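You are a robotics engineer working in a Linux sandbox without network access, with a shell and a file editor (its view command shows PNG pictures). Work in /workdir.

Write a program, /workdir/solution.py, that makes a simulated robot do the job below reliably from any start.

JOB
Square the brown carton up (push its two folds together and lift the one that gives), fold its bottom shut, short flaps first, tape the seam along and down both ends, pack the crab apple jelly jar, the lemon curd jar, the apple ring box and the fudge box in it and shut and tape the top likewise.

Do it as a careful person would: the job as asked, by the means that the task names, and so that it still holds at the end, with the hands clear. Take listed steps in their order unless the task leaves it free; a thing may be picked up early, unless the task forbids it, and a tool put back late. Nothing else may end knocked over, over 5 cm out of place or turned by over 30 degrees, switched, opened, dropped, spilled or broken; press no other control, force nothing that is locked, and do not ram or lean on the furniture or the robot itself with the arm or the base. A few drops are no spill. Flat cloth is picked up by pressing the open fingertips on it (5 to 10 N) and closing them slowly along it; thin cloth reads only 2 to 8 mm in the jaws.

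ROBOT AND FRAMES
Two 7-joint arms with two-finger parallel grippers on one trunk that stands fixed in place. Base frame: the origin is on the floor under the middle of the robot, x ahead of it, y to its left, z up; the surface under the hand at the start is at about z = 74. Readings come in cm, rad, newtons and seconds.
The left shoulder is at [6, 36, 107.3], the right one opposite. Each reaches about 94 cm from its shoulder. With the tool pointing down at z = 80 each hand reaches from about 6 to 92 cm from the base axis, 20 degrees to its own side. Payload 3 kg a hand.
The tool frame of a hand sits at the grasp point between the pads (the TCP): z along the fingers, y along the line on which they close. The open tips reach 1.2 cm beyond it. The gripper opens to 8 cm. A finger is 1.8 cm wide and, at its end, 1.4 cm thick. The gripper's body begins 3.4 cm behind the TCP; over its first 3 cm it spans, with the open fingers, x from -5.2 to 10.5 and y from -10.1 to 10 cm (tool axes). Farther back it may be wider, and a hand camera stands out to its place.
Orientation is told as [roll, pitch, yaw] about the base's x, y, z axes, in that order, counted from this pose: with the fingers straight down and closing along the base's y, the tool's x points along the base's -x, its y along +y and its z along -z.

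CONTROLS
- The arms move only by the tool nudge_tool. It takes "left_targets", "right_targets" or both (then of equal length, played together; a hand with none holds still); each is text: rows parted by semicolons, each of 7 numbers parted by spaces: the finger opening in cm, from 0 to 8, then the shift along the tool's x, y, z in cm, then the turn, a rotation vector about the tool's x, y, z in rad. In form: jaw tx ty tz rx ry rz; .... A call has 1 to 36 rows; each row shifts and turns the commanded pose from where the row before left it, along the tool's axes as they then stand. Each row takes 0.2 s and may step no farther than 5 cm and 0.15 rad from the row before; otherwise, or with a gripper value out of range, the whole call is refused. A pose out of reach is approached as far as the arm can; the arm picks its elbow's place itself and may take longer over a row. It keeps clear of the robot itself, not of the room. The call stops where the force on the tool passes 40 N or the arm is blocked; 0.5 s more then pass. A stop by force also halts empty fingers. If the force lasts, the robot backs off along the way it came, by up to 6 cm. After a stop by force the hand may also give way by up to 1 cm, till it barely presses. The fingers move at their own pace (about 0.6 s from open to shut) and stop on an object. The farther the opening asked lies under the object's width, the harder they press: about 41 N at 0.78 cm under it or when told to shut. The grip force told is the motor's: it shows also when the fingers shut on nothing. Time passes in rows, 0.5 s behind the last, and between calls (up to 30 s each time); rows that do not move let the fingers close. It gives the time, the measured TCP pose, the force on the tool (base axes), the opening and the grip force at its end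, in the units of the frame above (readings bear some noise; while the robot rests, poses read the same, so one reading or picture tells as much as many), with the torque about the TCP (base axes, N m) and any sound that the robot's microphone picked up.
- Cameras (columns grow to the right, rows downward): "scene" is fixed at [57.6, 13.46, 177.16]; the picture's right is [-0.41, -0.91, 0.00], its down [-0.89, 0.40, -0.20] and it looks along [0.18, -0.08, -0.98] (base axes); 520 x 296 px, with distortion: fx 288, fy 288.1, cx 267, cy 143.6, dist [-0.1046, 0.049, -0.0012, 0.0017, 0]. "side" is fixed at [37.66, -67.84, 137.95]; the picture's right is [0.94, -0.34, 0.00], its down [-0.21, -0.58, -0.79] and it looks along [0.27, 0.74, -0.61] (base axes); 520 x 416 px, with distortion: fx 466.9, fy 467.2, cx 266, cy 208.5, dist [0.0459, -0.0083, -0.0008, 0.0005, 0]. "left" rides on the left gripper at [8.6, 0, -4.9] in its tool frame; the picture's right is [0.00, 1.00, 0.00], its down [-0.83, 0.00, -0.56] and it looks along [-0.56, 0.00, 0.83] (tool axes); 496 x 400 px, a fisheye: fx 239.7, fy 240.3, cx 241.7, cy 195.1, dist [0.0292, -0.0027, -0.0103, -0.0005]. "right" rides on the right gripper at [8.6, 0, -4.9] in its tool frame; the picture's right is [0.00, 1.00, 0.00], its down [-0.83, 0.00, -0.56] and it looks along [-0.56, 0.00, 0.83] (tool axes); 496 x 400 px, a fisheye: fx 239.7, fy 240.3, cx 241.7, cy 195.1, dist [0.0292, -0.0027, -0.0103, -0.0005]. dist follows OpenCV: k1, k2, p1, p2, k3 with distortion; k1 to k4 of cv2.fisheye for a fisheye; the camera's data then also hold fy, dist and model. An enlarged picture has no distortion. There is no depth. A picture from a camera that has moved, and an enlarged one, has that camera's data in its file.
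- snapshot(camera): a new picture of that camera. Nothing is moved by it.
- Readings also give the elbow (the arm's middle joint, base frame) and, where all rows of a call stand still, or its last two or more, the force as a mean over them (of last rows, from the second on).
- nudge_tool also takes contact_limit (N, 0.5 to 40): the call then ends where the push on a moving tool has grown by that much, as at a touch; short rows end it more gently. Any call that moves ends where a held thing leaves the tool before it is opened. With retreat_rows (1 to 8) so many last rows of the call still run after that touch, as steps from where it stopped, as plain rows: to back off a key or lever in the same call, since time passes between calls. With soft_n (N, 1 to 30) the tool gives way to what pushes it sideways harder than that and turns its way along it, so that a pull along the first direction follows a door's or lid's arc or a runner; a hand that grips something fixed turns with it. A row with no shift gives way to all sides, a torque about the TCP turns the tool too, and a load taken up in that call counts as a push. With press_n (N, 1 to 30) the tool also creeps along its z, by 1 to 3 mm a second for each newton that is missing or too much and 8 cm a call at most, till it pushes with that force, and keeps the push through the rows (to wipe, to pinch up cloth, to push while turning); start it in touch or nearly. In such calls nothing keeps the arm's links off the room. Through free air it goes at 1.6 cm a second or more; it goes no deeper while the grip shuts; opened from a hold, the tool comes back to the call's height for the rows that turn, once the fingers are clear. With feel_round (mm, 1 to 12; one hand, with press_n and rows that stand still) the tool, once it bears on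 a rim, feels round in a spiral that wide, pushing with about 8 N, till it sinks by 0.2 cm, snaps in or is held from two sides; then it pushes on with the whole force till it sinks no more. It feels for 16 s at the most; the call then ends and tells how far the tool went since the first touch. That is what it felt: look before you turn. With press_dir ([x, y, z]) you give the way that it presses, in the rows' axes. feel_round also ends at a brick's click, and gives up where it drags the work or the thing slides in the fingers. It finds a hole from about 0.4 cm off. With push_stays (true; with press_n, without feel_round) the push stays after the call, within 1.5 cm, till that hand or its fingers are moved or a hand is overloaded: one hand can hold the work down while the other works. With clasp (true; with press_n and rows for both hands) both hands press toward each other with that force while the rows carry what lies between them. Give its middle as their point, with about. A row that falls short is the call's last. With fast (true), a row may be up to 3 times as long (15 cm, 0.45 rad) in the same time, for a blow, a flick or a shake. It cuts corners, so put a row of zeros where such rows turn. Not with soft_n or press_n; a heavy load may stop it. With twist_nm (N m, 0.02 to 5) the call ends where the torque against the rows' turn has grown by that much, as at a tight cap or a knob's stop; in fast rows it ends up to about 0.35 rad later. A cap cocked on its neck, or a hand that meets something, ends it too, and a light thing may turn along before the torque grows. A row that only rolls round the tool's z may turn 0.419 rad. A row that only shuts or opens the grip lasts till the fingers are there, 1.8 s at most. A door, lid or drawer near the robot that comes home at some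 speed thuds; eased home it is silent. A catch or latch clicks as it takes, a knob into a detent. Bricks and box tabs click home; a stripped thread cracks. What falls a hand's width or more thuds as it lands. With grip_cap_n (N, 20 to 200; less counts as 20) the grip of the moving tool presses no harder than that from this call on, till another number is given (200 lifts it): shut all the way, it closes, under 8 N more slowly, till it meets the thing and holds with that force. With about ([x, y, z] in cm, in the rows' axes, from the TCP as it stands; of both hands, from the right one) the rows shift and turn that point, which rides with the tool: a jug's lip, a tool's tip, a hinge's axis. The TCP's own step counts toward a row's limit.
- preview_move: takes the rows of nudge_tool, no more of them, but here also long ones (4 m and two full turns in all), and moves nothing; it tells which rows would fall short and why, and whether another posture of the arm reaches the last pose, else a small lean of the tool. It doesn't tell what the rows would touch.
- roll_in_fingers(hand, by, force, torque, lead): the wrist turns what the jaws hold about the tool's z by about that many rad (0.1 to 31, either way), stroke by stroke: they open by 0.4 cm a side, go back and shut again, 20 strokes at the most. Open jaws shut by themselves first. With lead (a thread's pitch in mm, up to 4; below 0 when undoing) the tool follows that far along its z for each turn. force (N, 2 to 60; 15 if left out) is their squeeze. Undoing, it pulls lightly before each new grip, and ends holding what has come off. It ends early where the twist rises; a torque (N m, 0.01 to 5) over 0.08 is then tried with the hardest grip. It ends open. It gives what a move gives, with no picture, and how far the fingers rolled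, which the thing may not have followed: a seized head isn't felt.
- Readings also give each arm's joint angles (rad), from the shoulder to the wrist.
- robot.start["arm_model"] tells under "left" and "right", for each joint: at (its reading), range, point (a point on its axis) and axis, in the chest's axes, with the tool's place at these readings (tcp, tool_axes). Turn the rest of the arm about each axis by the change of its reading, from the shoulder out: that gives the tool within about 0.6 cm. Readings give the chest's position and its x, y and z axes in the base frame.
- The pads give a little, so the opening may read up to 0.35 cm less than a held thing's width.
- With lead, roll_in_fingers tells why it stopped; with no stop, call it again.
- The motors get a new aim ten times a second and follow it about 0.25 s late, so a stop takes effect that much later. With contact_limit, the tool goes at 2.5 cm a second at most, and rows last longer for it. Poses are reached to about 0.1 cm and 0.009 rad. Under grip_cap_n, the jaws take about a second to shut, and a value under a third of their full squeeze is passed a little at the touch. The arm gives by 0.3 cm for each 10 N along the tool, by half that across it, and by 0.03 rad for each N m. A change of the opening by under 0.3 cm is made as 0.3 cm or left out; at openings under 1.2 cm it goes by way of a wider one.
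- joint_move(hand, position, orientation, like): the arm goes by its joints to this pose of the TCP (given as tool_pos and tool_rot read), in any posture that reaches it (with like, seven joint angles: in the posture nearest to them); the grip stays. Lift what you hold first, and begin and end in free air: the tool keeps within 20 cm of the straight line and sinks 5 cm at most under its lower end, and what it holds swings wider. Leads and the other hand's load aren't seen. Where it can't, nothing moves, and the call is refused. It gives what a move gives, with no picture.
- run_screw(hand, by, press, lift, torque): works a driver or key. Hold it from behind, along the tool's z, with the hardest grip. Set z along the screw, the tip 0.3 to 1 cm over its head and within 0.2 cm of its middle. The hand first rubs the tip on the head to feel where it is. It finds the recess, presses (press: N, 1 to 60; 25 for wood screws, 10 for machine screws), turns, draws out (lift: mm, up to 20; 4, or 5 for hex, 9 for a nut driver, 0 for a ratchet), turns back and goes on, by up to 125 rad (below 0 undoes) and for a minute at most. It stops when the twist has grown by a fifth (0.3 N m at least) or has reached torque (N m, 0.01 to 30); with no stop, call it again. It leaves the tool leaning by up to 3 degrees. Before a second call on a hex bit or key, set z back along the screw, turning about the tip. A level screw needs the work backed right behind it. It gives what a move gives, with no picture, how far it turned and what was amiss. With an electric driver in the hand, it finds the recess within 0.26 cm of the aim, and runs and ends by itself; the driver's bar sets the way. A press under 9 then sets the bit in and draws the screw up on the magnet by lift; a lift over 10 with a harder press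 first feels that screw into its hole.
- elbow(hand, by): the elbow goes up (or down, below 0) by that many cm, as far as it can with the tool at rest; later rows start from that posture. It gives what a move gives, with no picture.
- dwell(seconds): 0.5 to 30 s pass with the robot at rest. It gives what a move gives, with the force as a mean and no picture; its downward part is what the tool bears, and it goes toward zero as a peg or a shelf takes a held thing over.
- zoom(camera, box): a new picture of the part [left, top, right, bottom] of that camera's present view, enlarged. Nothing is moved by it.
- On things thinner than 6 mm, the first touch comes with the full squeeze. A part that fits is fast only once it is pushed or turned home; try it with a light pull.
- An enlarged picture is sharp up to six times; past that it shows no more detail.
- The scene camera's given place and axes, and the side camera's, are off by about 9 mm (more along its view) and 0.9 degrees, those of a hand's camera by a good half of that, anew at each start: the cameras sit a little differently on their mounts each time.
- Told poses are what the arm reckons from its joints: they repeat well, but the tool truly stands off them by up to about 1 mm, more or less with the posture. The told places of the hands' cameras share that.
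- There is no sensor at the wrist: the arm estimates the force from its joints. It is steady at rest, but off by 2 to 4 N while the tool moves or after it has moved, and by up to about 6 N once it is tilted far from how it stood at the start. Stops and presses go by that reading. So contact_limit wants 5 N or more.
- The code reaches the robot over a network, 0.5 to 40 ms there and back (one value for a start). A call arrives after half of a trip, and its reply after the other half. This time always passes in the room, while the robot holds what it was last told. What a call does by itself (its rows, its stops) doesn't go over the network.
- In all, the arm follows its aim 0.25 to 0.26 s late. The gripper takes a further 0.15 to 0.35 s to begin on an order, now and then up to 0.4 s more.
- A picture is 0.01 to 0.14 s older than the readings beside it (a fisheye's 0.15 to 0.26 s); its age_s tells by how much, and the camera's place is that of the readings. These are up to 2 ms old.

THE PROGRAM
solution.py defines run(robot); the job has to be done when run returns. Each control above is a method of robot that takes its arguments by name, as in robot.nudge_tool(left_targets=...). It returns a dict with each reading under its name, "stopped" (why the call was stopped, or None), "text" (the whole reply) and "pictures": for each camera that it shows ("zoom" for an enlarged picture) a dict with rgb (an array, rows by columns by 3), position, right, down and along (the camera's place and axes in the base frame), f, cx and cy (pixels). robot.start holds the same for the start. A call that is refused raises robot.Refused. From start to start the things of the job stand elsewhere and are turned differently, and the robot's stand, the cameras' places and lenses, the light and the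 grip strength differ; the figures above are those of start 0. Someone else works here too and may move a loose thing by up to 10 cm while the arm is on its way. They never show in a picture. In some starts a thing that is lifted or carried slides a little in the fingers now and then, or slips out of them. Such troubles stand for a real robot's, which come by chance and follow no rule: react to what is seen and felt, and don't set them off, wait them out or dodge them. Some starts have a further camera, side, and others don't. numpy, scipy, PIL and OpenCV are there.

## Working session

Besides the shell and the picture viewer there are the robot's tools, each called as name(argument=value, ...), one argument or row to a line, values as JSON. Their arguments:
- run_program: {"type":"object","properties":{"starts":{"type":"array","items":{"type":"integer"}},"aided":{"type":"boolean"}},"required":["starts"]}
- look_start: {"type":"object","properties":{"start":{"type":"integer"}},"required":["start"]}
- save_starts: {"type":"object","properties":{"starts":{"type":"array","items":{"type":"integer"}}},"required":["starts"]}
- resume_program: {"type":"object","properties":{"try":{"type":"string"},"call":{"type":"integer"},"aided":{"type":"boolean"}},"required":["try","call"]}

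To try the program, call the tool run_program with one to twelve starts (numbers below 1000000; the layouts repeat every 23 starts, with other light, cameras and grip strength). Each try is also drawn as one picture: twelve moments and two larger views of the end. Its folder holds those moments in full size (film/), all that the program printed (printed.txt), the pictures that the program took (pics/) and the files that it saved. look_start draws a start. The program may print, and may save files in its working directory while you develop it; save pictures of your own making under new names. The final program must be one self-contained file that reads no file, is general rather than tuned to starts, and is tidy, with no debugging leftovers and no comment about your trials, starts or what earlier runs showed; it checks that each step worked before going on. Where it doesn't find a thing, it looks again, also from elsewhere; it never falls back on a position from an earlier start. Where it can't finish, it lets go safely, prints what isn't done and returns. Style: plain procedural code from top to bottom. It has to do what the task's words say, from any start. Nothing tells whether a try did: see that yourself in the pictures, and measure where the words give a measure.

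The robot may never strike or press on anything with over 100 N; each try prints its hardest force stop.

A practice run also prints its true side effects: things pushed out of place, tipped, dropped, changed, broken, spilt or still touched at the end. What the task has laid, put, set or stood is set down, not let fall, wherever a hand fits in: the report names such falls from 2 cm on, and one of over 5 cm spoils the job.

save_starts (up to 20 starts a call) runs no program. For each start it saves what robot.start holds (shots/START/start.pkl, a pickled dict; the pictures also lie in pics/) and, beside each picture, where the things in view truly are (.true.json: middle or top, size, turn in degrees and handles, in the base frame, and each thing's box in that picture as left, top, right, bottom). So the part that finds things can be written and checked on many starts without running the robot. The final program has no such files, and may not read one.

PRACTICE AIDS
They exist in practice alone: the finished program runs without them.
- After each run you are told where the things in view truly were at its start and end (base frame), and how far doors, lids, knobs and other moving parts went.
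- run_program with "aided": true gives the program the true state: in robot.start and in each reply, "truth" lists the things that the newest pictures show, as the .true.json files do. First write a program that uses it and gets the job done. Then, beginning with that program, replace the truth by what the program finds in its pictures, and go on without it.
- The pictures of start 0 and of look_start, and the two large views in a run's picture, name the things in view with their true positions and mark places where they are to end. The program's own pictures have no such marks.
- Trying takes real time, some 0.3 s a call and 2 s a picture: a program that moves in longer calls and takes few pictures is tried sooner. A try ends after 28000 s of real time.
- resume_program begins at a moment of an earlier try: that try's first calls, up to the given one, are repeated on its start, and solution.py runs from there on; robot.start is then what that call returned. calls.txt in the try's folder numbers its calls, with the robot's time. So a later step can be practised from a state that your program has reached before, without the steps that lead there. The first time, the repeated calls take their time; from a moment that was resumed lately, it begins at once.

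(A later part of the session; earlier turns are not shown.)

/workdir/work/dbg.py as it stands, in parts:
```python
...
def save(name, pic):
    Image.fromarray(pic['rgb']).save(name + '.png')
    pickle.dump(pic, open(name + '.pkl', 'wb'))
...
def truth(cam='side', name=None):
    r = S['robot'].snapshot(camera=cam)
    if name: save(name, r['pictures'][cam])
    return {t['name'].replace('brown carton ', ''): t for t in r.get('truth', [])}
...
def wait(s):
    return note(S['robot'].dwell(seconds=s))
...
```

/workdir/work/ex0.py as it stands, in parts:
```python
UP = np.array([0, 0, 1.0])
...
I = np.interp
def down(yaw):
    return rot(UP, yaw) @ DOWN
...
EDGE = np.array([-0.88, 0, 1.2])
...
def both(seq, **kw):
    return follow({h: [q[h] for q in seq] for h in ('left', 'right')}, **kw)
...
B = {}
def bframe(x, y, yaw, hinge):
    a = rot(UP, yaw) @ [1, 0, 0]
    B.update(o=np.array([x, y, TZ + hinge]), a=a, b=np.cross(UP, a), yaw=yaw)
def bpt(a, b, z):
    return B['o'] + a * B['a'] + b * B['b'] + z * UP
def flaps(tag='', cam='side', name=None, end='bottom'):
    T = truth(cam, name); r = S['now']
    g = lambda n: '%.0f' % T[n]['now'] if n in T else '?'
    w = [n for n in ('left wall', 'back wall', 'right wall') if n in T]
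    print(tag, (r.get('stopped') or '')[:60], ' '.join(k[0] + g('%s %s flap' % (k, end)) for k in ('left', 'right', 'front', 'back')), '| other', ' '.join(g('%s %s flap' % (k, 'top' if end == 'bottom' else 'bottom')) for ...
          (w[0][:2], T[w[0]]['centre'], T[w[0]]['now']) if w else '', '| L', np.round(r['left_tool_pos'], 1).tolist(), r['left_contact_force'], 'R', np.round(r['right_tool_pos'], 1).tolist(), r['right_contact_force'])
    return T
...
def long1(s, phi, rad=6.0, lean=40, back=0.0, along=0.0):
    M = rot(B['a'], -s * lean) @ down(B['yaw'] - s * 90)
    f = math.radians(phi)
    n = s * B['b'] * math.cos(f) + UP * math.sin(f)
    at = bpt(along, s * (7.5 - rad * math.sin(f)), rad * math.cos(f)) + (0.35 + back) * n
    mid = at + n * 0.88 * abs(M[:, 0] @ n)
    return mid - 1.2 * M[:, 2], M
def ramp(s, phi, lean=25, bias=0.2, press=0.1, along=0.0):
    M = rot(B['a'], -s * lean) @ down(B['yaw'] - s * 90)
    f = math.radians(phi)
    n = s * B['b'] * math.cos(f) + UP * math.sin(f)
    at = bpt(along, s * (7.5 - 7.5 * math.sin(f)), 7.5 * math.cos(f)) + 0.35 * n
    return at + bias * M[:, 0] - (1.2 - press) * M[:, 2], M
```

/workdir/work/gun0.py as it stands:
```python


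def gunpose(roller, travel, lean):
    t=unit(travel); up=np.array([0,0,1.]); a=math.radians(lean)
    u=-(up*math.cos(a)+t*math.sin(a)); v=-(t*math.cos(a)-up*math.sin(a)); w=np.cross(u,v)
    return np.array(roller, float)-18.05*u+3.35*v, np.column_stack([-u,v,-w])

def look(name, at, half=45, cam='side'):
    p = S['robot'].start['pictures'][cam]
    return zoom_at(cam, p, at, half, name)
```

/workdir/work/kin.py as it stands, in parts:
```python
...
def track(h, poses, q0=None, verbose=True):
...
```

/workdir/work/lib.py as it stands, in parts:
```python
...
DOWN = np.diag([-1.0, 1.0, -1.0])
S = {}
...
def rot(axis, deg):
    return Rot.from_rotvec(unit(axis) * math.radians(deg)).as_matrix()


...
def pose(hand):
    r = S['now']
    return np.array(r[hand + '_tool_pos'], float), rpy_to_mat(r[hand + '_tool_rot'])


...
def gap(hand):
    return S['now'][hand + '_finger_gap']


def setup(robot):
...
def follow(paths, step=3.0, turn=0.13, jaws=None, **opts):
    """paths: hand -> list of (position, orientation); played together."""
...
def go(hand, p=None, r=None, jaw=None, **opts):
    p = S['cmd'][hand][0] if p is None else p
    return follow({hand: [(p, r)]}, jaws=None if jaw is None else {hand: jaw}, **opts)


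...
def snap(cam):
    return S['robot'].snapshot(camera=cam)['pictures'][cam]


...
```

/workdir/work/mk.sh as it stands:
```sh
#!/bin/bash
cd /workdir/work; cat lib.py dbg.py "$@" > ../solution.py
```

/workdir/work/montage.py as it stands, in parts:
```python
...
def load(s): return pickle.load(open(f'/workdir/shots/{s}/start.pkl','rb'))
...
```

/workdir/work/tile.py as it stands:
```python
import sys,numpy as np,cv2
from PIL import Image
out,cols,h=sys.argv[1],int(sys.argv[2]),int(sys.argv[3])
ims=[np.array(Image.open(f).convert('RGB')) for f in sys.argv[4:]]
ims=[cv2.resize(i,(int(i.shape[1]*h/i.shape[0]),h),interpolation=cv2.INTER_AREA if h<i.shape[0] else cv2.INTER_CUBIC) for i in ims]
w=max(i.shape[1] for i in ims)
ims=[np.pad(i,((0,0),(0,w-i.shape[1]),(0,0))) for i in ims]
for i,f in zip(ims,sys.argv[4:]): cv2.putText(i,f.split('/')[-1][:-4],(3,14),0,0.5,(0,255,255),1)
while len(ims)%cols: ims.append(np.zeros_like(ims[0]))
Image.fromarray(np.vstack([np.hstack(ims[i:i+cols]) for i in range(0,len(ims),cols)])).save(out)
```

resume_program(
  try="035_start42",
  call=137,
  aided=true,
)

```text
start 42: the program ran to its end; ended at 322 s after 17 calls; force stops 1, the hardest at 50 N; side effects: none; picture: runs/036_start42/film.png
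truly, at the start (base frame, cm): brown carton middle [73.0, 7.5, 74.2], turned -90.0 degrees; crab apple jelly jar middle [56.5, 19.7, 77.1], turned 68.0 degrees; brown carton inside top [68.8, 7.5, 81.8], turned -90.0 degrees; lemon curd jar middle [60.6, -26.9, 77.1], turned -67.0 degrees; apple ring box middle [79.4, 26.6, 77.0], turned -119.0 degrees; fudge box middle [72.1, -30.3, 76.0], turned -144.0 degrees; brown carton right bottom flap middle [64.8, -10.5, 74.4], turned to -0.0 degrees (shut 90.0, open 0.0); brown carton right wall middle [73.0, -10.6, 74.4], turned to 2.0 degrees (shut 90.0, open 0.0); brown carton back bottom flap middle [64.4, -7.5, 75.1], turned to 0.0 degrees (shut 90.0, open 0.0); brown carton back wall middle [73.0, -7.5, 75.1], turned to 178.0 degrees (shut 90.0, open 0.0); brown carton right top flap middle [81.2, -10.5, 74.4], turned to -0.0 degrees (shut 90.0, open 0.0); brown carton back top flap middle [81.6, -7.5, 75.1], turned to 0.0 degrees (shut 90.0, open 0.0); brown carton left bottom flap middle [64.8, 10.5, 74.8], turned to 0.0 degrees (shut 90.0, open 0.0); brown carton front bottom flap middle [64.4, 7.5, 74.2], turned to 0.0 degrees (shut 90.0, open 0.0); brown carton left wall middle [73.0, 10.5, 74.8], turned to 2.0 degrees (shut 90.0, open 0.0); brown carton front top flap middle [81.6, 7.5, 74.2], turned to 0.0 degrees (shut 90.0, open 0.0)
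truly, at the end (base frame, cm): brown carton middle [65.9, -12.9, 86.4], turned 0.0 degrees; crab apple jelly jar middle [59.9, 55.1, 77.1], turned 68.0 degrees; lemon curd jar middle [58.0, -56.0, 77.1], turned -67.0 degrees; apple ring box middle [71.9, 55.1, 77.0], turned -180.0 degrees; fudge box middle [67.9, -56.0, 76.0], turned -180.0 degrees; brown carton front bottom flap middle [65.9, -12.9, 95.0], turned to 0.0 degrees (shut 90.0, open 0.0); brown carton left bottom flap middle [59.1, -5.4, 91.7], turned to 76.8 degrees (shut 90.0, open 0.0); brown carton back bottom flap middle [66.4, 1.1, 94.8], turned to 21.5 degrees (shut 90.0, open 0.0); brown carton right bottom flap middle [73.0, -5.0, 91.0], turned to 87.8 degrees (shut 90.0, open 0.0); brown carton back wall middle [66.4, 2.5, 86.4], turned to 92.3 degrees (shut 90.0, open 0.0); brown carton left wall middle [55.4, -5.3, 86.4], turned to 87.7 degrees (shut 90.0, open 0.0); brown carton front top flap middle [65.9, -12.8, 77.8], turned to 1.8 degrees (shut 90.0, open 0.0); brown carton back top flap middle [66.4, 2.5, 77.8], turned to -0.4 degrees (shut 90.0, open 0.0); brown carton left top flap middle [55.4, -5.3, 78.2], turned to 0.0 degrees (shut 90.0, open 0.0); red tape gun middle [72.9, 38.8, 76.9], turned 0.0 degrees
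truly, parts that move: brown carton right bottom flap turns from 90 (shut) to 0 (open) degrees: -0 at the start, -0 to 91.6 on the way, 87.8 at the end; brown carton right wall turns from 90 (shut) to 0 (open) degrees: 2 at the start, 2 to 87.7 on the way, 87.7 at the end; brown carton back bottom flap turns from 90 (shut) to 0 (open) degrees: 0 at the start, -0.1 to 46.4 on the way, 21.5 at the end; brown carton back wall turns from 90 (shut) to 0 (open) degrees: 178 at the start, 92.3 to 178 on the way, 92.3 at the end; brown carton right top flap turns from 90 (shut) to 0 (open) degrees: -0 at the start, -0 to -0 on the way, -0 at the end; brown carton back top flap turns from 90 (shut) to 0 (open) degrees: 0 at the start, -1.9 to 1 on the way, -0.4 at the end; brown carton left bottom flap turns from 90 (shut) to 0 (open) degrees: 0 at the start, 0 to 91.4 on the way, 76.8 at the end; brown carton front bottom flap turns from 90 (shut) to 0 (open) degrees: 0 at the start, 0 to 2.6 on the way, 0 at the end
out stopped in row 7 (right hand): the force on the tool passed  l76 r88 f0 b22 | other 0 ? 2 -0 ('le', [55.5, -3.5, 86.4], 87.4) | L [66.2, 2.2, 99.4] [2.8, 0.6, 3.8] R [66.1, -5.6, 97.8] [-1.7, -3.5, -4.2]
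r40  l77 r88 f0 b22 | other 0 ? 1 1 ('le', [55.5, -3.4, 86.4], 87.4) | L [66.3, 2.3, 99.3] [2.3, -0.4, 3.5] R [66.2, -3.8, 97.9] [0.0, -1.8, -1.6]
r46  l77 r88 f0 b22 | other 0 ? 1 1 ('le', [55.5, -3.1, 86.4], 87.4) | L [66.3, 3.6, 98.2] [-0.9, -1.0, 1.6] R [66.2, -4.4, 96.4] [-0.5, -2.0, -1.7]
f70  l78 r88 f0 b22 | other 0 ? 2 -0 ('le', [55.6, -4.3, 86.4], 87.4) | L [66.3, 3.8, 94.4] [0.3, -1.1, 2.3] R [66.2, -4.3, 94.1] [-1.2, -1.1, 0.1]
f90  l83 r88 f2 b22 | other ? -0 4 -0 ('le', [55.5, -4.7, 86.4], 87.6) | L [66.3, 3.9, 93.1] [-0.3, 1.7, 3.7] R [66.3, -4.5, 93.5] [-1.4, -1.8, 13.8]
rest  l77 r88 f1 b22 | other 0 ? 2 -0 ('le', [55.5, -4.5, 86.4], 87.7) | L [66.3, 5.4, 97.6] [-0.7, -2.7, 0.8] R [66.2, -6.1, 97.4] [0.2, -0.5, -0.9]
rest  l77 r88 f0 b22 | other 0 ? 2 -0 ('le', [55.4, -5.3, 86.4], 87.7) | L [66.4, 17.4, 103.7] [0.5, -1.1, 1.1] R [66.3, -18.2, 103.1] [-0.7, -1.8, -1.4]
```

```bash
cd /workdir/work; cat ../runs/031_start42/solution.py | tail -28; tail -26 ../runs/031_start42/calls.txt; cat ../runs/031_start42/printed.txt | cut -c1-220
```

```text
    print(tag, (r.get('stopped') or '')[:60], ' '.join(k[0] + g('%s %s flap' % (k, end)) for k in ('left', 'right', 'front', 'back')), '| other', ' '.join(g('%s %s flap' % (k, 'top' if end == 'bottom' else 'bottom')) for k in ('left', 'right', 'front', 'back')),
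          (w[0][:2], T[w[0]]['centre'], T[w[0]]['now']) if w else '', '| L', np.round(r['left_tool_pos'], 1).tolist(), r['left_contact_force'], 'R', np.round(r['right_tool_pos'], 1).tolist(), r['right_contact_force'])
    return T
def short_pose(phi, rad, lean=25, off=2.0, back=0.0):
    out = {}
    for h, s in (('left', -1), ('right', 1)):
        M = rot(B['a'], lean) @ down(B['yaw'] + 270)
        f = math.radians(phi)
        tip = bpt(s * (10.5 - rad * math.sin(f) + (0.35 + back) * math.cos(f)), off, -0.4 + rad * math.cos(f) + (0.35 + back) * math.sin(f))
        out[h] = (tip + s * B['a'] * (5.4 if phi <= 90 else I(phi, [90, 100], [5.4, 4.0])) - M @ [-0.88, 0, 1.2], M)
    return out
def run(robot):
    setup(robot)
    bframe(63.95, -4.6, -92, 17.2)
    S['jaw'] = {'left': 8, 'right': 8}
    def sp(f):
        if f <= 90: return short_pose(f, 5.5)
        q = short_pose(90, 5.5); d = (5.5 - 1.4 + 0.3) * math.tan(math.radians(f - 90))
        return {h: (q[h][0] - d * UP, q[h][1]) for h in q}
    at = 45
    for top, hold in ((105, 0), (105, 12), (120, 0), (130, 0), (130, 10)):
        both([sp(f) for f in range(at + 5, top + 1, 5)], step=1)
        if hold: wait(hold)
        flaps('in %d hold %d' % (top, hold), 'side', 'in%d' % top)
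        both([sp(f) for f in range(top - 5, at - 1, -5)], step=1)
        flaps('out', 'side', 'out%d' % top)
    wait(20)
    flaps('later')
83 170.5 s nudge_tool
84 170.5 s snapshot
85 174.1 s nudge_tool
86 174.1 s snapshot
87 177.2 s nudge_tool
88 177.2 s snapshot
89 180.3 s nudge_tool
90 192.9 s dwell
91 192.9 s snapshot
92 196.0 s nudge_tool
93 196.1 s snapshot
94 199.8 s nudge_tool
95 199.8 s snapshot
96 203.5 s nudge_tool
97 203.5 s snapshot
98 207.6 s nudge_tool
99 207.7 s snapshot
100 211.8 s nudge_tool
101 211.8 s snapshot
102 215.9 s nudge_tool
103 226.4 s dwell
104 226.5 s snapshot
105 230.6 s nudge_tool
106 230.6 s snapshot
107 251.3 s dwell
108 251.3 s snapshot
in 105 hold 0  l102 r101 f-0 b-0 | other 0 -0 ? 0 ('le', [64.0, 6.0, 86.4], 87.4) | L [66.6, 5.7, 91.6] [0.5, 1.1, 4.9] R [65.9, -15.1, 91.6] [-0.4, -3.9, 3.8]
out  l56 r55 f-0 b-0 | other 0 -0 ? 0 ('le', [64.0, 6.0, 86.4], 87.2) | L [66.8, 7.6, 96.4] [-0.7, 0.0, -1.2] R [65.9, -17.0, 96.4] [-2.2, 0.0, -3.6]
in 105 hold 12  l102 r102 f-0 b-1 | other 0 -0 ? 1 ('le', [64.1, 6.0, 86.4], 87.4) | L [66.6, 5.7, 91.6] [-0.2, 1.3, 4.2] R [65.9, -15.2, 91.6] [-1.6, -4.8, 0.2]
out  l58 r58 f-0 b-1 | other 0 -0 ? 1 ('le', [64.1, 6.0, 86.4], 87.4) | L [66.7, 7.6, 96.4] [-0.1, -1.6, -0.9] R [65.8, -17.0, 96.4] [-0.9, -0.5, -1.8]
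in 120 hold 0  l118 r117 f-0 b-1 | other 0 -0 ? 1 ('le', [64.2, 6.0, 86.4], 87.4) | L [66.6, 5.7, 90.2] [-1.0, 0.8, 5.6] R [66.0, -15.0, 90.2] [1.3, -2.2, 1.5]
out  l63 r63 f-0 b-1 | other 0 -0 ? 0 ('le', [64.1, 6.1, 86.4], 87.2) | L [66.7, 7.6, 96.4] [-0.2, -0.9, 0.0] R [65.8, -17.0, 96.4] [-1.6, -1.8, -3.6]
in 130 hold 0  l122 r121 f-1 b0 | other 0 -0 1 1 ('le', [64.3, 6.1, 86.4], 87.4) | L [66.7, 5.7, 89.8] [1.1, -0.6, 15.8] R [66.0, -15.0, 89.8] [-0.9, -4.3, 13.7]
out  l67 r67 f-1 b-0 | other 0 -0 ? 1 ('le', [64.2, 6.1, 86.4], 87.3) | L [66.7, 7.6, 96.4] [0.2, -1.8, -0.7] R [65.8, -16.9, 96.5] [-0.2, -0.4, -1.9]
in 130 hold 10  l121 r121 f-1 b1 | other 0 -0 ? 1 ('le', [64.3, 6.1, 86.4], 87.5) | L [66.7, 5.6, 89.9] [0.7, 0.4, 14.9] R [66.0, -15.0, 89.8] [-4.7, -0.7, 13.1]
out  l73 r72 f-1 b-0 | other 0 -0 ? 0 ('le', [64.2, 6.1, 86.4], 87.4) | L [66.7, 7.5, 96.4] [0.8, -1.0, -1.1] R [65.8, -17.0, 96.4] [-1.8, -1.2, -2.8]
later  l73 r72 f-1 b-0 | other 0 -0 ? 0 ('le', [64.2, 6.1, 86.4], 87.4) | L [66.7, 7.5, 96.4] [0.8, -1.1, -1.1] R [65.8, -17.0, 96.4] [-1.7, -1.3, -3.0]
```

```bash
cd /workdir/work; ls ../runs/*/ -d | wc -l; python3 - <<'E'
import glob
print(glob.glob('/workdir/runs/*/leaf*')+glob.glob('/workdir/runs/*/*leaf*'))
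E
```

```text
34
[]
```

```bash
cd /workdir/work; cat kin.py | head -80
```

```text
"""offline arm model"""
import pickle
from lib import *
_st = pickle.load(open('/workdir/shots/0/start.pkl', 'rb'))
AM = _st['arm_model']; CH = np.array([0, 0, 107.31])
def _rv(a, t):
    K = np.array([[0, -a[2], a[1]], [a[2], 0, -a[0]], [-a[1], a[0], 0]])
    return np.eye(3) + math.sin(t) * K + (1 - math.cos(t)) * K @ K
_M = {h: dict(at=np.array(m['at']), ax=[unit(a) for a in m['axis']], pt=np.array(m['point']), tcp=np.array(m['tcp']), R=np.array(m['tool_axes']).T, rng=np.array(m['range'])) for h, m in AM.items()}
def fk(h, q):
    m = _M[h]; R = np.eye(3); t = np.zeros(3); P = []; A = []
    for i in range(7):
        P.append(R @ m['pt'][i] + t + CH); A.append(R @ m['ax'][i])
        Ri = _rv(m['ax'][i], q[i] - m['at'][i])
        t = R @ (m['pt'][i] - Ri @ m['pt'][i]) + t; R = R @ Ri
    return R @ m['tcp'] + t + CH, R @ m['R'], np.array(P), np.array(A)
def margin(h, q):
    r = _M[h]['rng']; return np.minimum(q - r[:, 0], r[:, 1] - q)
def ik(h, p, R, q0=None, it=150, centre=0.05):
    m = _M[h]; q = (m['at'] if q0 is None else np.array(q0, float)).copy(); r = m['rng']
    for k in range(it):
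        pp, RR, P, A = fk(h, q)
        e = np.r_[(p - pp) / 30, Rot.from_matrix(R @ RR.T).as_rotvec()]
        J = np.vstack([np.cross(A, pp - P).T / 30, A.T])
        Ji = J.T @ np.linalg.inv(J @ J.T + 1e-3 * np.eye(6))
        g = np.exp(-(q - r[:, 0]) / 0.3) - np.exp(-(r[:, 1] - q) / 0.3)
        g[2] -= 0.03 * q[2]
        dq = Ji @ e + (np.eye(7) - Ji @ J) @ g * (centre * 10 if k < it - 15 else 0)
        n = np.abs(dq).max()
        q = np.clip(q + dq * min(1, 0.25 / (n + 1e-9)), r[:, 0], r[:, 1])
        if n < 1e-4: break
    pp, RR, P, A = fk(h, q)
    return q, np.linalg.norm(p - pp) + 30 * Rot.from_matrix(R @ RR.T).magnitude()
def track(h, poses, q0=None, verbose=True):
    q = q0; out = []
    for i, (p, R) in enumerate(poses):
        q, e = ik(h, np.array(p, float), R, q, it=150 if i == 0 else 40)
        P = fk(h, q)[2]
        if verbose: print(np.round(p, 1), 'q', np.round(q, 2), 'err %.1f' % e, 'm %.2f' % margin(h, q).min(), 'elbow', np.round(P[3]), 'wrist', np.round(P[4]))
        out.append((q, e))
    return out
```

```bash
cd /workdir/work; cat > col.py <<'E'


def _box(x, y, z, yaw=0):
    lo, hi = np.array([x, y, z], float).T
    return (lo + hi) / 2, (hi - lo) / 2, rot([0, 0, 1], yaw)
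def hand_boxes(jaw):
    j = jaw / 2
    return {'f1': _box((-.9, .9), (j, j + 1.4), (-3.4, 1.2)), 'f2': _box((-.9, .9), (-j - 1.4, -j), (-3.4, 1.2)),
            'f1b': _box((-1.05, 1.05), (j, j + 2.6), (-3.4, -1.5)), 'f2b': _box((-1.05, 1.05), (-j - 2.6, -j), (-3.4, -1.5)),
            'body0': _box((-2.2, 2.2), (-10.1, 10.1), (-5.5, -3.4)), 'body': _box((-3.15, 3.15), (-10.1, 10.1), (-10.5, -5.5)),
            'dark': _box((-5.2, -3), (-1.6, 1.6), (-8.5, -4.3)), 'cam': _box((7.3, 10.5), (-1.3, 1.3), (-8.5, -4.7)), 'arm': _box((3, 8), (-1, 1), (-9.5, -7.5)),
            'l7a': _box((-4.4, 4.4), (-2, 2), (-17, -10.5)), 'l7b': _box((-2, 2), (-4.4, 4.4), (-17, -10.5)), 'l7c': _box((-3.3, 3.3), (-3.3, 3.3), (-17, -10.5)),
            'bump': _box((-9.2, 0), (-2.5, 2.5), (-16.5, -12), BUMP), 'l6': _box((-4.5, 4.5), (-4.5, 4.5), (-28, -17))}
BUMP = 50
_G = np.array([[a, b, c] for a in np.linspace(-1, 1, 5) for b in np.linspace(-1, 1, 9) for c in np.linspace(-1, 1, 5) if max(abs(a), abs(b), abs(c)) == 1])
def placed(boxes, p, R):
    return {k: (p + R @ Q @ c, h, R @ Q) for k, (c, h, Q) in boxes.items()}
def clearance(A, Bx):
    best = (99, '', '')
    for ka, a in A.items():
        for kb, b in Bx.items():
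            if np.linalg.norm(a[0] - b[0]) - np.linalg.norm(a[1]) - np.linalg.norm(b[1]) > best[0]: continue
            for u, v in ((a, b), (b, a)):
                q = np.abs((u[0] + (_G * u[1]) @ u[2].T - v[0]) @ v[2]) - v[1]
                d = (np.linalg.norm(np.maximum(q, 0), axis=1) + np.minimum(q.max(1), 0)).min()
                if d < best[0]: best = (round(float(d), 2), ka, kb)
    return best
def hands_gap(l, r, jl=4, jr=4):
    return clearance(placed(hand_boxes(jl), *l), placed(hand_boxes(jr), *r))
E
cat > k2.py <<'E'
exec(open('lib.py').read()); exec(open('dbg.py').read()); exec(open('ex0.py').read()); exec(open('col.py').read())
bframe(66.15,0,0,17.2)
for BUMP in (50,-50):
  hold=(bpt(0,-4.3,1.05),down(90))
  print('old', hands_gap(ramp(1,50),(bpt(0,-3.5,1.05),down(90)),4,8))
  for lean in (25,30,35,40):
    print(lean,[hands_gap(ramp(1,f,lean),hold,4,8) for f in (35,45)], hands_gap(long1(1,70,4.5,lean),hold,4,8),hands_gap(long1(1,90,4,lean),hold,4,8), min(hands_gap(long1(1,90,4,lean),(hold[0]+z*UP,hold[1]),4,8) for z in range(10)))
E
python3 k2.py
```

```text
old (-1.61, 'body', 'bump')
25 [(0.31, 'body', 'bump'), (-0.65, 'body', 'bump')] (0.13, 'dark', 'dark') (0.21, 'dark', 'dark') (0.21, 'dark', 'dark')
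30 [(0.8, 'body', 'bump'), (-0.14, 'body', 'bump')] (0.79, 'dark', 'dark') (0.85, 'dark', 'dark') (0.85, 'dark', 'dark')
35 [(1.38, 'body', 'bump'), (0.46, 'body', 'bump')] (1.46, 'dark', 'dark') (1.5, 'dark', 'dark') (1.5, 'dark', 'dark')
40 [(1.95, 'body', 'bump'), (1.02, 'f1', 'dark')] (2.15, 'dark', 'dark') (2.15, 'dark', 'dark') (2.15, 'dark', 'dark')
old (-1.61, 'body', 'bump')
25 [(0.31, 'body', 'bump'), (-0.65, 'body', 'bump')] (0.13, 'dark', 'dark') (0.21, 'dark', 'dark') (0.21, 'dark', 'dark')
30 [(0.8, 'body', 'bump'), (-0.14, 'body', 'bump')] (0.79, 'dark', 'dark') (0.85, 'dark', 'dark') (0.85, 'dark', 'dark')
35 [(1.38, 'body', 'bump'), (0.46, 'body', 'bump')] (1.46, 'dark', 'dark') (1.5, 'dark', 'dark') (1.5, 'dark', 'dark')
40 [(1.95, 'body', 'bump'), (1.02, 'f1', 'dark')] (2.15, 'dark', 'dark') (2.15, 'dark', 'dark') (2.15, 'dark', 'dark')
```

```bash
cd /workdir/work; sed -n '/^def run/,$p' ../runs/012_start19/solution.py; cat ../runs/012_start19/printed.txt | cut -c1-250 | head -30; python3 - <<'E'
import json,glob
for f in glob.glob('/workdir/shots/19/pics/*.true.json'):
    for t in json.load(open(f)):
        if 'gun' in t['name']: print(t)
E
ls ../runs/01[0-4]*/ | head -70 | tr '\n' ' '
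```

```text
def run(robot):
    setup(robot)
    go('left', [69, 37.1, 85], DOWN, jaw=5)
    go('left', [69, 37.1, 76.9], step=1.5)
    go('left', jaw=0); wait(1)
    show('gripped')
    go('left', [69, 37.1, 80], step=1); 
    look('lift', [78, 37, 80], 70)
    go('left', [66, 30, 100]); wait(1)
    show('up')
    look('up', [74, 30, 100], 90)
    t = rot([0,0,1], 20) @ [1, 0, 0]
    go('left', *gunpose([64, 6, 88], t, 0)); wait(1)
    show('turned')
    look('turned', [64, 6, 99], 120)
    look('turned_head', [64, 6, 88], 45)
    go('right', [72, -14, 85], rot([0,0,1], 90) @ DOWN, jaw=4)
    go('right', [72, -14, 76.6])
    r = go('right', press_n=8, push_stays=True)
    print(r['text'][-300:])
    go('left', *gunpose([64, 6, 78], t, 0), step=1.5)
    show('above')
    for z in (76.6, 76.2, 75.9, 75.6):
        r = go('left', *gunpose([64, 6, z], t, 0), step=0.3)
        print(z, r['left_tool_pos'], r['left_contact_force'], r['left_moment'], r['left_finger_gap'], [l for l in r['text'].split('\n') if 'sound' in l or 'hear' in l])
    look('down', [64, 6, 77])
    for s in (1, 2, 4, 8, 12):
        r = go('left', *gunpose(np.array([64, 6, 75.6]) + s * t, t, 0), step=0.5)
        print(s, r['left_tool_pos'], r['left_tool_rot'], r['left_contact_force'], r['left_moment'], r['left_finger_gap'], r['right_contact_force'])
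    print(r['text'])
    look('rolled', [72, 9, 77], 60)
    for z in (78, 82):
        r = go('left', *gunpose(np.array([64, 6, z]) + 12 * t, t, 0), step=0.5)
        print(z, r['left_tool_pos'], r['left_contact_force'], r['left_moment'], r['left_finger_gap'])
    look('lifted', [72, 9, 79], 60)
gripped t 6.5 stopped None
    left [69.02, 37.06, 76.92] [0.0, 0.0, 0.0] F [3.2, 0.5, 0.0] M [-0.17, 0.37, 0.13] gap 2.19 23.7 q [-0.012, 0.712, -0.003, 1.871, 0.005, 0.557, -0.021]
    right [57.22, -25.47, 99.53] [0.0, 0.0, 0.0] F [-0.3, -0.4, 0.3] M [0.04, -0.05, 0.03] gap 8.01 0.1 q [0.122, 0.019, 0.082, 2.255, -0.002, 0.867, 0.206]
up t 11.6 stopped None
    left [65.97, 29.96, 100.02] [0.002, 0.0, 0.0] F [0.9, 0.5, -4.5] M [-0.04, 0.29, -0.1] gap 2.19 24.4 q [0.082, 0.234, 0.019, 1.953, -0.009, 0.955, 0.106]
    right [57.22, -25.48, 99.52] [0.0, 0.0, 0.0] F [0.1, -0.3, 0.6] M [0.0, -0.02, 0.04] gap 8.01 0.1 q [0.122, 0.019, 0.082, 2.255, -0.002, 0.867, 0.206]
turned t 17.6 stopped None
    left [60.82, 4.81, 106.08] [2.511, 1.57, -1.853] F [-1.7, 0.9, -1.3] M [0.38, 0.15, 0.16] gap 2.19 24.0 q [0.007, 0.188, 0.305, 2.243, 2.068, 1.124, 0.585]
    right [57.22, -25.47, 99.52] [0.0, 0.0, 0.0] F [0.9, 0.2, 0.7] M [-0.01, 0.06, 0.07] gap 8.01 0.2 q [0.122, 0.019, 0.082, 2.255, -0.002, 0.867, 0.206]
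 3.99
right_grip_force: 0.0
right_joint angles: [0.124, 0.904, 0.23, 1.548, -0.274, 0.717, -1.094]
right_elbow: [35.28, -30.42, 120.52]
right joints allow a turn about the tool's z of: [3.665, -2.793]
chest position: [-0.0, 0.0, 107.29]
chest axes: [[1.0, 0.0, 0.0], [0.0, 1.0, 0.0], [0.0, 0.0, 1.0]]
above t 24.7 stopped None
    left [60.76, 4.8, 96.11] [2.728, 1.569, -1.639] F [-4.0, 1.8, -3.0] M [0.07, -0.02, 0.44] gap 2.19 24.5 q [0.01, 0.417, 0.286, 2.211, 2.086, 1.19, 0.391]
    right [72.1, -13.96, 76.13] [-0.002, -0.003, 1.573] F [-3.4, -2.1, 8.0] M [0.17, 0.14, 0.17] gap 4.02 0.9 q [0.122, 0.909, 0.232, 1.545, -0.274, 0.717, -1.098]
76.6 [60.76, 4.78, 94.72] [-1.2, 0.0, -1.8] [0.16, 0.05, 0.25] 2.19 []
76.2 [60.78, 4.77, 94.57] [-1.9, 0.8, 5.9] [0.26, 0.0, 0.2] 2.19 []
75.9 [60.86, 4.75, 94.5] [-3.6, 1.2, 10.1] [0.15, -0.11, 0.3] 2.19 []
75.6 [60.82, 4.79, 94.36] [-2.8, 1.1, 12.2] [0.17, -0.2, 0.27] 2.19 []
1 [61.75, 5.04, 94.32] [-2.435, 1.553, -0.518] [-4.3, 0.3, 13.0] [0.06, -0.29, 0.33] 2.19 [-1.0, -1.9, 8.6]
2 [62.71, 5.38, 94.3] [-2.402, 1.553, -0.485] [-5.8, 1.0, 13.5] [0.23, -0.24, 0.33] 2.19 [-0.7, -1.7, 8.2]
4 [64.59, 6.13, 94.26] [-2.382, 1.552, -0.466] [-3.9, 0.2, 13.3] [0.12, -0.22, 0.14] 2.19 [-0.8, -1.9, 8.6]
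8 [68.34, 7.52, 94.26] [-2.346, 1.555, -0.429] [-4.7, 0.2, 11.1] [0.22, -0.23, 0.32] 2.19 [-1.0, -1.8, 8.7]
12 [72.08, 8.9, 94.2] [-2.368, 1.555, -0.452] [-4.5, 0.4, 9.9] [-0.01, -0.13, 0.27] 2.19 [-0.9, -1.8, 8.6]
time: 36.1
left_tool_pos: [72.08, 8.9, 94.2]
../runs/010_start19/: calls.txt film film.png pics printed.txt solution.py  ../runs/011_start19/: a46.pkl a46.png calls.txt film film.png free.pkl free.png pics printed.txt solution.py  ../runs/012_start19/: calls.txt down.pkl down.png film film.png lift.pkl lift.png lifted.pkl lifted.png pics printed.txt rolled.pkl rolled.png solution.py turned.pkl turned.png turned_head.pkl turned_head.png up.pkl up.png  ../runs/013_start19/: calls.txt film film.png pics printed.txt solution.py w0.pkl w0.png w1.pkl w1.png w2.pkl w2.png w3.pkl w3.png  ../runs/014_start19/: calls.txt film film.png pics printed.txt solution.py w0.pkl w0.png w1.pkl w1.png w2.pkl Traceback (most recent call last):
  File "<stdin>", line 4, in <module>
TypeError: string indices must be integers, not 'str'
```

```bash
cd /workdir/work; python3 - <<'E'
import json,glob
for f in glob.glob('/workdir/shots/19/pics/*scene.true.json'):
    d=json.load(open(f)); print(type(d), list(d)[:5])
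    for t in (d['things'] if 'things' in d else []):
        if 'gun' in t['name']: print(t)
E
cat > e14.py <<'E'
def long_down(s, lean=35):
    return [ramp(s, f, I(f, [10, 40], [25, lean])) for f in range(2, 43, 2)] + [long1(s, f, I(f, [50, 90], [6.3, 4.2]), lean) for f in range(50, 91, 4)]
def run(robot):
    setup(robot)
    bframe(66.15, -0.05, 0, 17.2)
    go('right', bpt(0, -4.3, 14), down(90), jaw=8)
    go('right', bpt(0, -4.3, 4.5), step=1.5)
    go('right', bpt(0, -4.3, 1.2 - 0.15), step=0.4)
    p, M = ramp(1, 0, press=-2)
    go('left', p + 4 * UP + [0, 3, 0], down(-90), jaw=4)
    go('left', p, M)
    go('left', *ramp(1, 0, press=-0.3), step=0.5)
    P = long_down(1)
    for k, part in enumerate((P[:21], P[21:24], P[24:28], P[28:])):
        follow({'left': part}, step=0.5); flaps('L', 'side', 'l%d' % k)
    follow({'right': [(bpt(0, -4.3, 3), None), (bpt(0, -4.3, 10), None), (bpt(0, -10, 11), None)]}, step=1.5)
    flaps('out', 'side', 'out')
    go('right', *ramp(-1, 0, press=-2), jaw=4)
    go('right', *ramp(-1, 0, press=-0.3), step=0.5)
    P = long_down(-1)
    for k, part in enumerate((P[:21], P[21:24], P[24:28], P[28:])):
        follow({'right': part}, step=0.5); flaps('R', 'side', 'r%d' % k)
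    wait(10)
    both([{h: (S['cmd'][h][0] + 7 * UP, None) for h, s in (('left', 1), ('right', -1))}], step=0.7)
    both([{h: (S['cmd'][h][0] + 5 * UP + s * 14 * B['b'], down(-90 * s)) for h, s in (('left', 1), ('right', -1))}])
    flaps('rest', 'side', 'rest')
E
./mk.sh ex0.py e14.py
```

```text
<class 'dict'> ['time_s', 'things']
{'name': 'red tape gun', 'centre': [72.9, 38.8, 76.9], 'size': [30.7, 12.5, 5.8], 'yaw': 0.0, 'tilt': 0, 'foot_top_z': [74.0, 79.8], 'handles': [[63.5, 37.1, 76.9]], 'box': [299, 86, 372, 123]}
```

resume_program(
  try="032_start42",
  call=118,
  aided=true,
)

```text
start 42: the program ran to its end; ended at 324 s after 30 calls; force stops 0; side effects: none; picture: runs/037_start42/film.png
truly, at the start (base frame, cm): brown carton middle [73.0, 7.5, 74.2], turned -90.0 degrees; crab apple jelly jar middle [56.5, 19.7, 77.1], turned 68.0 degrees; brown carton inside top [68.8, 7.5, 81.8], turned -90.0 degrees; lemon curd jar middle [60.6, -26.9, 77.1], turned -67.0 degrees; apple ring box middle [79.4, 26.6, 77.0], turned -119.0 degrees; fudge box middle [72.1, -30.3, 76.0], turned -144.0 degrees; brown carton right bottom flap middle [64.8, -10.5, 74.4], turned to -0.0 degrees (shut 90.0, open 0.0); brown carton right wall middle [73.0, -10.6, 74.4], turned to 2.0 degrees (shut 90.0, open 0.0); brown carton back bottom flap middle [64.4, -7.5, 75.1], turned to 0.0 degrees (shut 90.0, open 0.0); brown carton back wall middle [73.0, -7.5, 75.1], turned to 178.0 degrees (shut 90.0, open 0.0); brown carton right top flap middle [81.2, -10.5, 74.4], turned to -0.0 degrees (shut 90.0, open 0.0); brown carton back top flap middle [81.6, -7.5, 75.1], turned to 0.0 degrees (shut 90.0, open 0.0); brown carton left bottom flap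 middle [64.8, 10.5, 74.8], turned to 0.0 degrees (shut 90.0, open 0.0); brown carton front bottom flap middle [64.4, 7.5, 74.2], turned to 0.0 degrees (shut 90.0, open 0.0); brown carton left wall middle [73.0, 10.5, 74.8], turned to 2.0 degrees (shut 90.0, open 0.0); brown carton front top flap middle [81.6, 7.5, 74.2], turned to 0.0 degrees (shut 90.0, open 0.0)
truly, at the end (base frame, cm): brown carton middle [65.9, -7.6, 86.4], turned 0.0 degrees; crab apple jelly jar middle [59.9, 55.1, 77.1], turned 68.0 degrees; lemon curd jar middle [58.0, -56.0, 77.1], turned -67.0 degrees; apple ring box middle [71.9, 55.1, 77.0], turned -180.0 degrees; fudge box middle [67.9, -56.0, 76.0], turned -180.0 degrees; brown carton back bottom flap middle [66.6, 4.9, 93.7], turned to 49.2 degrees (shut 90.0, open 0.0); brown carton front bottom flap middle [65.9, -4.7, 93.8], turned to 47.9 degrees (shut 90.0, open 0.0); brown carton back wall middle [66.6, 7.8, 86.4], turned to 92.6 degrees (shut 90.0, open 0.0); brown carton right bottom flap middle [73.1, 0.3, 90.9], turned to 88.7 degrees (shut 90.0, open 0.0); brown carton left bottom flap middle [59.4, -0.1, 90.9], turned to 88.7 degrees (shut 90.0, open 0.0); brown carton left wall middle [55.6, 0.1, 86.4], turned to 87.4 degrees (shut 90.0, open 0.0); brown carton back top flap middle [66.6, 7.7, 77.8], turned to 1.7 degrees (shut 90.0, open 0.0); brown carton front top flap middle [65.9, -7.5, 77.8], turned to 1.6 degrees (shut 90.0, open 0.0); brown carton left top flap middle [55.6, 0.1, 78.2], turned to 0.0 degrees (shut 90.0, open 0.0); red tape gun middle [72.9, 38.8, 76.9], turned 0.0 degrees
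truly, parts that move: brown carton right bottom flap turns from 90 (shut) to 0 (open) degrees: -0 at the start, -0 to 89.6 on the way, 88.7 at the end; brown carton right wall turns from 90 (shut) to 0 (open) degrees: 2 at the start, 2 to 87.5 on the way, 87.4 at the end; brown carton back bottom flap turns from 90 (shut) to 0 (open) degrees: 0 at the start, -0.1 to 84.6 on the way, 49.2 at the end; brown carton back wall turns from 90 (shut) to 0 (open) degrees: 178 at the start, 92.5 to 178 on the way, 92.6 at the end; brown carton right top flap turns from 90 (shut) to 0 (open) degrees: -0 at the start, -0 to -0 on the way, -0 at the end; brown carton back top flap turns from 90 (shut) to 0 (open) degrees: 0 at the start, -1.5 to 8.3 on the way, 1.7 at the end; brown carton left bottom flap turns from 90 (shut) to 0 (open) degrees: 0 at the start, 0 to 89.7 on the way, 88.7 at the end; brown carton front bottom flap turns from 90 (shut) to 0 (open) degrees: 0 at the start, 0 to 82.6 on the way, 47.9 at the end
L  l89 r89 f0 b38 | other 0 -0 4 ? ('le', [55.5, -0.5, 86.4], 87.4) | L [66.2, 3.4, 98.3] [-0.2, -0.7, 8.3] R [66.1, -4.3, 92.3] [0.0, -0.3, -0.5]
L  l89 r89 f0 b54 | other 0 ? 1 1 ('le', [55.5, -0.2, 86.4], 87.4) | L [66.2, 3.3, 96.0] [1.5, -0.3, 8.8] R [66.1, -4.4, 92.3] [0.1, -1.4, -0.2]
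L  l89 r89 f0 b68 | other 0 ? -0 2 ('le', [55.5, 0.0, 86.4], 87.4) | L [66.1, 3.3, 94.6] [1.9, -2.3, 8.9] R [66.1, -4.4, 92.3] [0.4, -0.2, -0.3]
L  l90 r90 f0 b83 | other 0 ? -1 7 ('le', [55.5, 0.7, 86.4], 87.4) | L [66.1, 3.7, 93.4] [1.2, -3.4, 8.0] R [66.1, -4.4, 92.2] [0.3, -0.8, -1.1]
out  l89 r90 f0 b84 | other 0 ? -1 7 ('le', [55.5, 0.7, 86.4], 87.4) | L [66.1, 3.8, 93.4] [1.1, -2.2, 7.0] R [66.1, -10.1, 102.2] [0.7, -0.5, -2.4]
R  l89 r90 f36 b85 | other 0 ? -0 8 ('le', [55.5, 0.9, 86.4], 87.5) | L [66.1, 3.9, 93.3] [0.4, 0.6, 5.4] R [66.1, -3.6, 98.1] [0.3, -3.8, 3.3]
R  l89 r90 f51 b84 | other 0 ? 0 7 ('le', [55.5, 0.7, 86.4], 87.5) | L [66.1, 3.8, 93.3] [1.3, -0.8, 5.2] R [66.2, -3.3, 96.0] [0.0, -1.3, 5.9]
R  l89 r90 f64 b84 | other 0 ? 1 7 ('le', [55.5, 0.7, 86.4], 87.5) | L [66.1, 3.7, 93.3] [1.3, -1.8, 5.7] R [66.1, -3.3, 94.7] [0.5, 1.0, 10.5]
R  l90 r90 f81 b84 | other 0 ? 5 3 ('le', [55.5, 0.1, 86.4], 87.5) | L [66.0, 3.7, 93.3] [0.1, -2.4, 6.1] R [66.1, -3.6, 93.5] [0.3, 3.8, 8.3]
rest  l89 r89 f48 b49 | other 0 ? 2 2 ('le', [55.6, 0.1, 86.4], 87.4) | L [66.1, 18.0, 105.0] [-0.4, -2.1, 0.2] R [66.1, -18.1, 104.9] [1.1, -0.9, -2.7]
```

```bash
cd /workdir/runs; python3 ../work/tile.py ../work/t.png 3 420 012_start19/lift.png 012_start19/turned.png 012_start19/turned_head.png 012_start19/down.png 012_start19/rolled.png 012_start19/up.png; tail -2 037_start42/calls.txt
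```

```text
147 324.1 s nudge_tool
148 324.1 s snapshot
```

View /workdir/work/t.png

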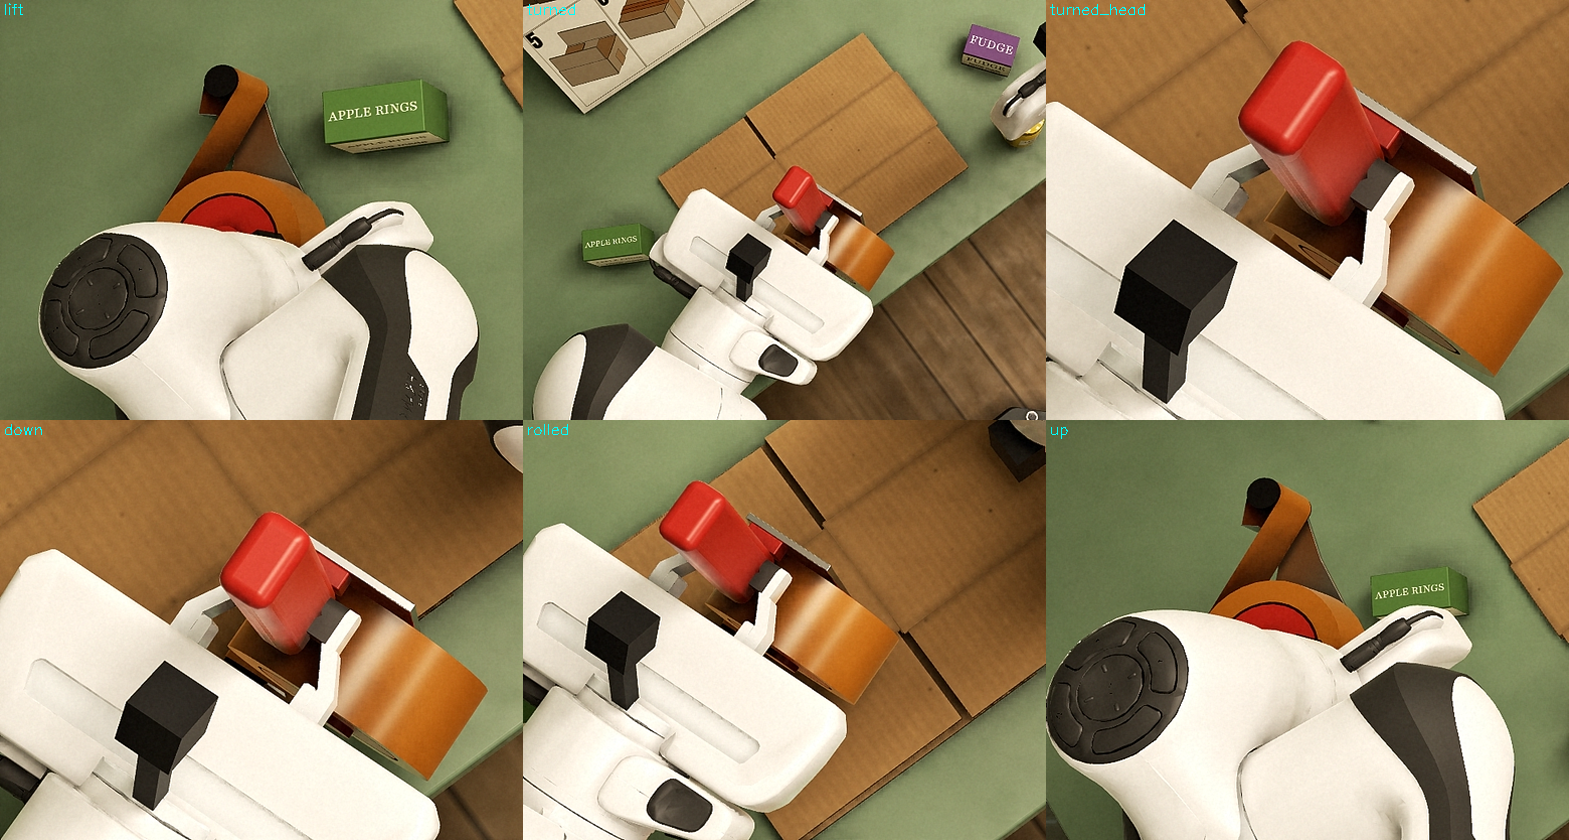

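```bash
cd /workdir/work; cat >> gun0.py <<'E'
def gp(a, z, g, b=0.0):
    return gunpose(bpt(a, b, z), B['a'], g)
def seam(s, press=0.25):
    """roller centre for arc length s from the middle of the top"""
    r = 1.2 - press; L = 10.85; top = 0.35; q = r * math.pi / 2; sg = math.copysign(1, s); s = abs(s)
    if s <= L: return sg * s, top + r
    if s <= L + q: return sg * (L + r * math.sin((s - L) / r)), top + r * math.cos((s - L) / r)
    return sg * (L + r), top - (s - L - q)
def gshow(tag, name=None, cam='side'):
    T = truth(cam, name); r = S['now']
    w = [n for n in ('left wall', 'right wall') if n in T]
    p, R = pose('left'); ro = p - 18.05 * R[:, 0] - 3.35 * R[:, 1] - B['o']
    print(tag, (r.get('stopped') or '')[:70], 'roller', np.round([ro @ B['a'], ro @ B['b'], ro[2]], 2).tolist(), 'F', r['left_contact_force'], 'M', r['left_moment'], 'gap', gap('left'), 'RF', r['right_contact_force'],
          ' '.join('%.0f' % T[n]['now'] for n in ('front bottom flap', 'back bottom flap') if n in T), (w[0][:2], T[w[0]]['centre']) if w else '', [l for l in r['text'].split('\n') if 'sound' in l or 'hear' in l], [n for n in T if 'tape' in n and 'gun' not in n])
    return T
E
cat > k3.py <<'E'
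from kin import *
exec(open('ex0.py').read()); exec(open('gun0.py').read()); exec(open('col.py').read())
bframe(66.25,0.1,0,17.2)
q0=[0.007, 0.188, 0.305, 2.243, 2.068, 1.124, 0.585]
track('left',[gp(*seam(s),g) for s,g in [(0,0),(-10,-30),(-17,-60),(-12,-50),(-5,-25),(0,-20),(5,10),(10,40),(12,55),(17,60),(17,40),(17,90)]],q0)
hold=(bpt(8,0,1.4),down(180))
for s,g in [(-5,-25),(0,-20),(0,0),(2,-25)]: print(hands_gap(gp(*seam(s),g),hold,2.2,5))
E
python3 k3.py
```

```text
[6.290e+01 1.000e-01 1.106e+02] q [0.11 0.33 0.21 1.95 1.72 1.3  0.84] err 0.0 m 1.09 elbow [ 24.  32. 135.] wrist [ 56.  21. 116.]
[4.430e+01 1.000e-01 1.065e+02] q [ 0.2  -0.05  0.22  2.54  1.92  1.33  0.08] err 0.0 m 0.50 elbow [ 12.  33. 139.] wrist [ 39.  21. 114.]
[37.1  0.1 93. ] q [ 0.22  0.22  0.26  2.66  2.01  1.4  -0.83] err 0.0 m 0.38 elbow [ 20.  31. 136.] wrist [ 35.  21. 102.]
[3.850e+01 1.000e-01 1.009e+02] q [ 0.26 -0.03  0.23  2.68  2.01  1.36 -0.44] err 0.0 m 0.35 elbow [ 13.  32. 139.] wrist [ 35.  21. 109.]
[5.060e+01 1.000e-01 1.074e+02] q [0.22 0.08 0.15 2.35 1.85 1.32 0.23] err 0.0 m 0.68 elbow [ 16.  32. 138.] wrist [ 45.  21. 114.]
[5.690e+01 1.000e-01 1.083e+02] q [0.2  0.21 0.13 2.15 1.79 1.32 0.39] err 0.0 m 0.88 elbow [ 20.  32. 136.] wrist [ 51.  21. 115.]
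[7.110e+01 1.000e-01 1.109e+02] q [0.16 0.54 0.12 1.62 1.67 1.31 1.14] err 0.0 m 0.94 elbow [ 29.  31. 130.] wrist [ 64.  21. 116.]
[8.530e+01 1.000e-01 1.085e+02] q [0.19 1.34 0.11 0.36 1.5  1.34 2.08] err 2.1 m 0.00 elbow [ 38.  29. 107.] wrist [ 76.  21. 110.]
[9.09e+01 1.00e-01 1.05e+02] q [0.17 1.38 0.22 0.36 1.37 1.31 2.08] err 14.4 m 0.00 elbow [ 38.  29. 105.] wrist [ 76.  21. 107.]
[92.   0.1 98.8] q [0.12 1.47 0.47 0.36 1.09 1.27 2.08] err 17.3 m 0.00 elbow [ 37.  28. 103.] wrist [ 76.  21. 102.]
[8.710e+01 1.000e-01 1.029e+02] q [0.08 1.46 0.74 0.36 0.85 1.24 2.08] err 3.4 m 0.00 elbow [ 38.  28. 105.] wrist [ 76.  21. 104.]
[96.1  0.1 90.2] q [0.02 1.63 1.   0.36 0.46 1.24 2.08] err 38.3 m 0.00 elbow [ 37.  29. 101.] wrist [76. 23. 95.]
(5.35, 'body', 'bump')
(-0.34, 'body', 'bump')
(-1.7, 'body', 'bump')
(-0.51, 'body', 'bump')
```

```bash
cd /workdir/work; python3 - <<'E'
s=open('col.py').read()
s=s.replace("def hand_boxes(jaw):","def hand_boxes(jaw, BUMP):").replace("BUMP = 50\n","").replace("placed(hand_boxes(jl), *l), placed(hand_boxes(jr), *r)","placed(hand_boxes(jl, -52), *l), placed(hand_boxes(jr, 52), *r)")
open('col.py','w').write(s)
E
cat > e15.py <<'E'
def holder(a, z, lean=15):
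    M = rot(B['b'], lean) @ down(B['yaw'] + 180)
    return bpt(a, 0, z) - M @ [0.88, 0, 1.2], M
def run(robot):
    setup(robot)
    bframe(66.25, 0.1, 0, 17.2)
    go('left', [69, 37.1, 100], DOWN, jaw=5)
    go('left', [69, 37.1, 85], DOWN, jaw=5)
    go('left', [69, 37.1, 76.9], step=1.5)
    go('left', jaw=0); wait(1)
    go('left', [69, 37.1, 80], step=1)
    go('left', [55, 35, 104])
    go('left', *gp(-18, 6, -20, 20))
    go('right', *holder(8.5, 10), jaw=5)
    go('right', *holder(8.5, 5.5), step=1.5)
    go('right', *holder(8.5, 0.25), step=0.5)
    gshow('held', 'held')
    go('left', *gp(-16, 0, -45))
    go('left', *gp(*seam(-17, -0.6), -45), step=1.5)
    gshow('near', 'near')
    save('near_l', snap('left'))
E
./mk.sh ex0.py gun0.py e15.py
```

```text
(no output)
```

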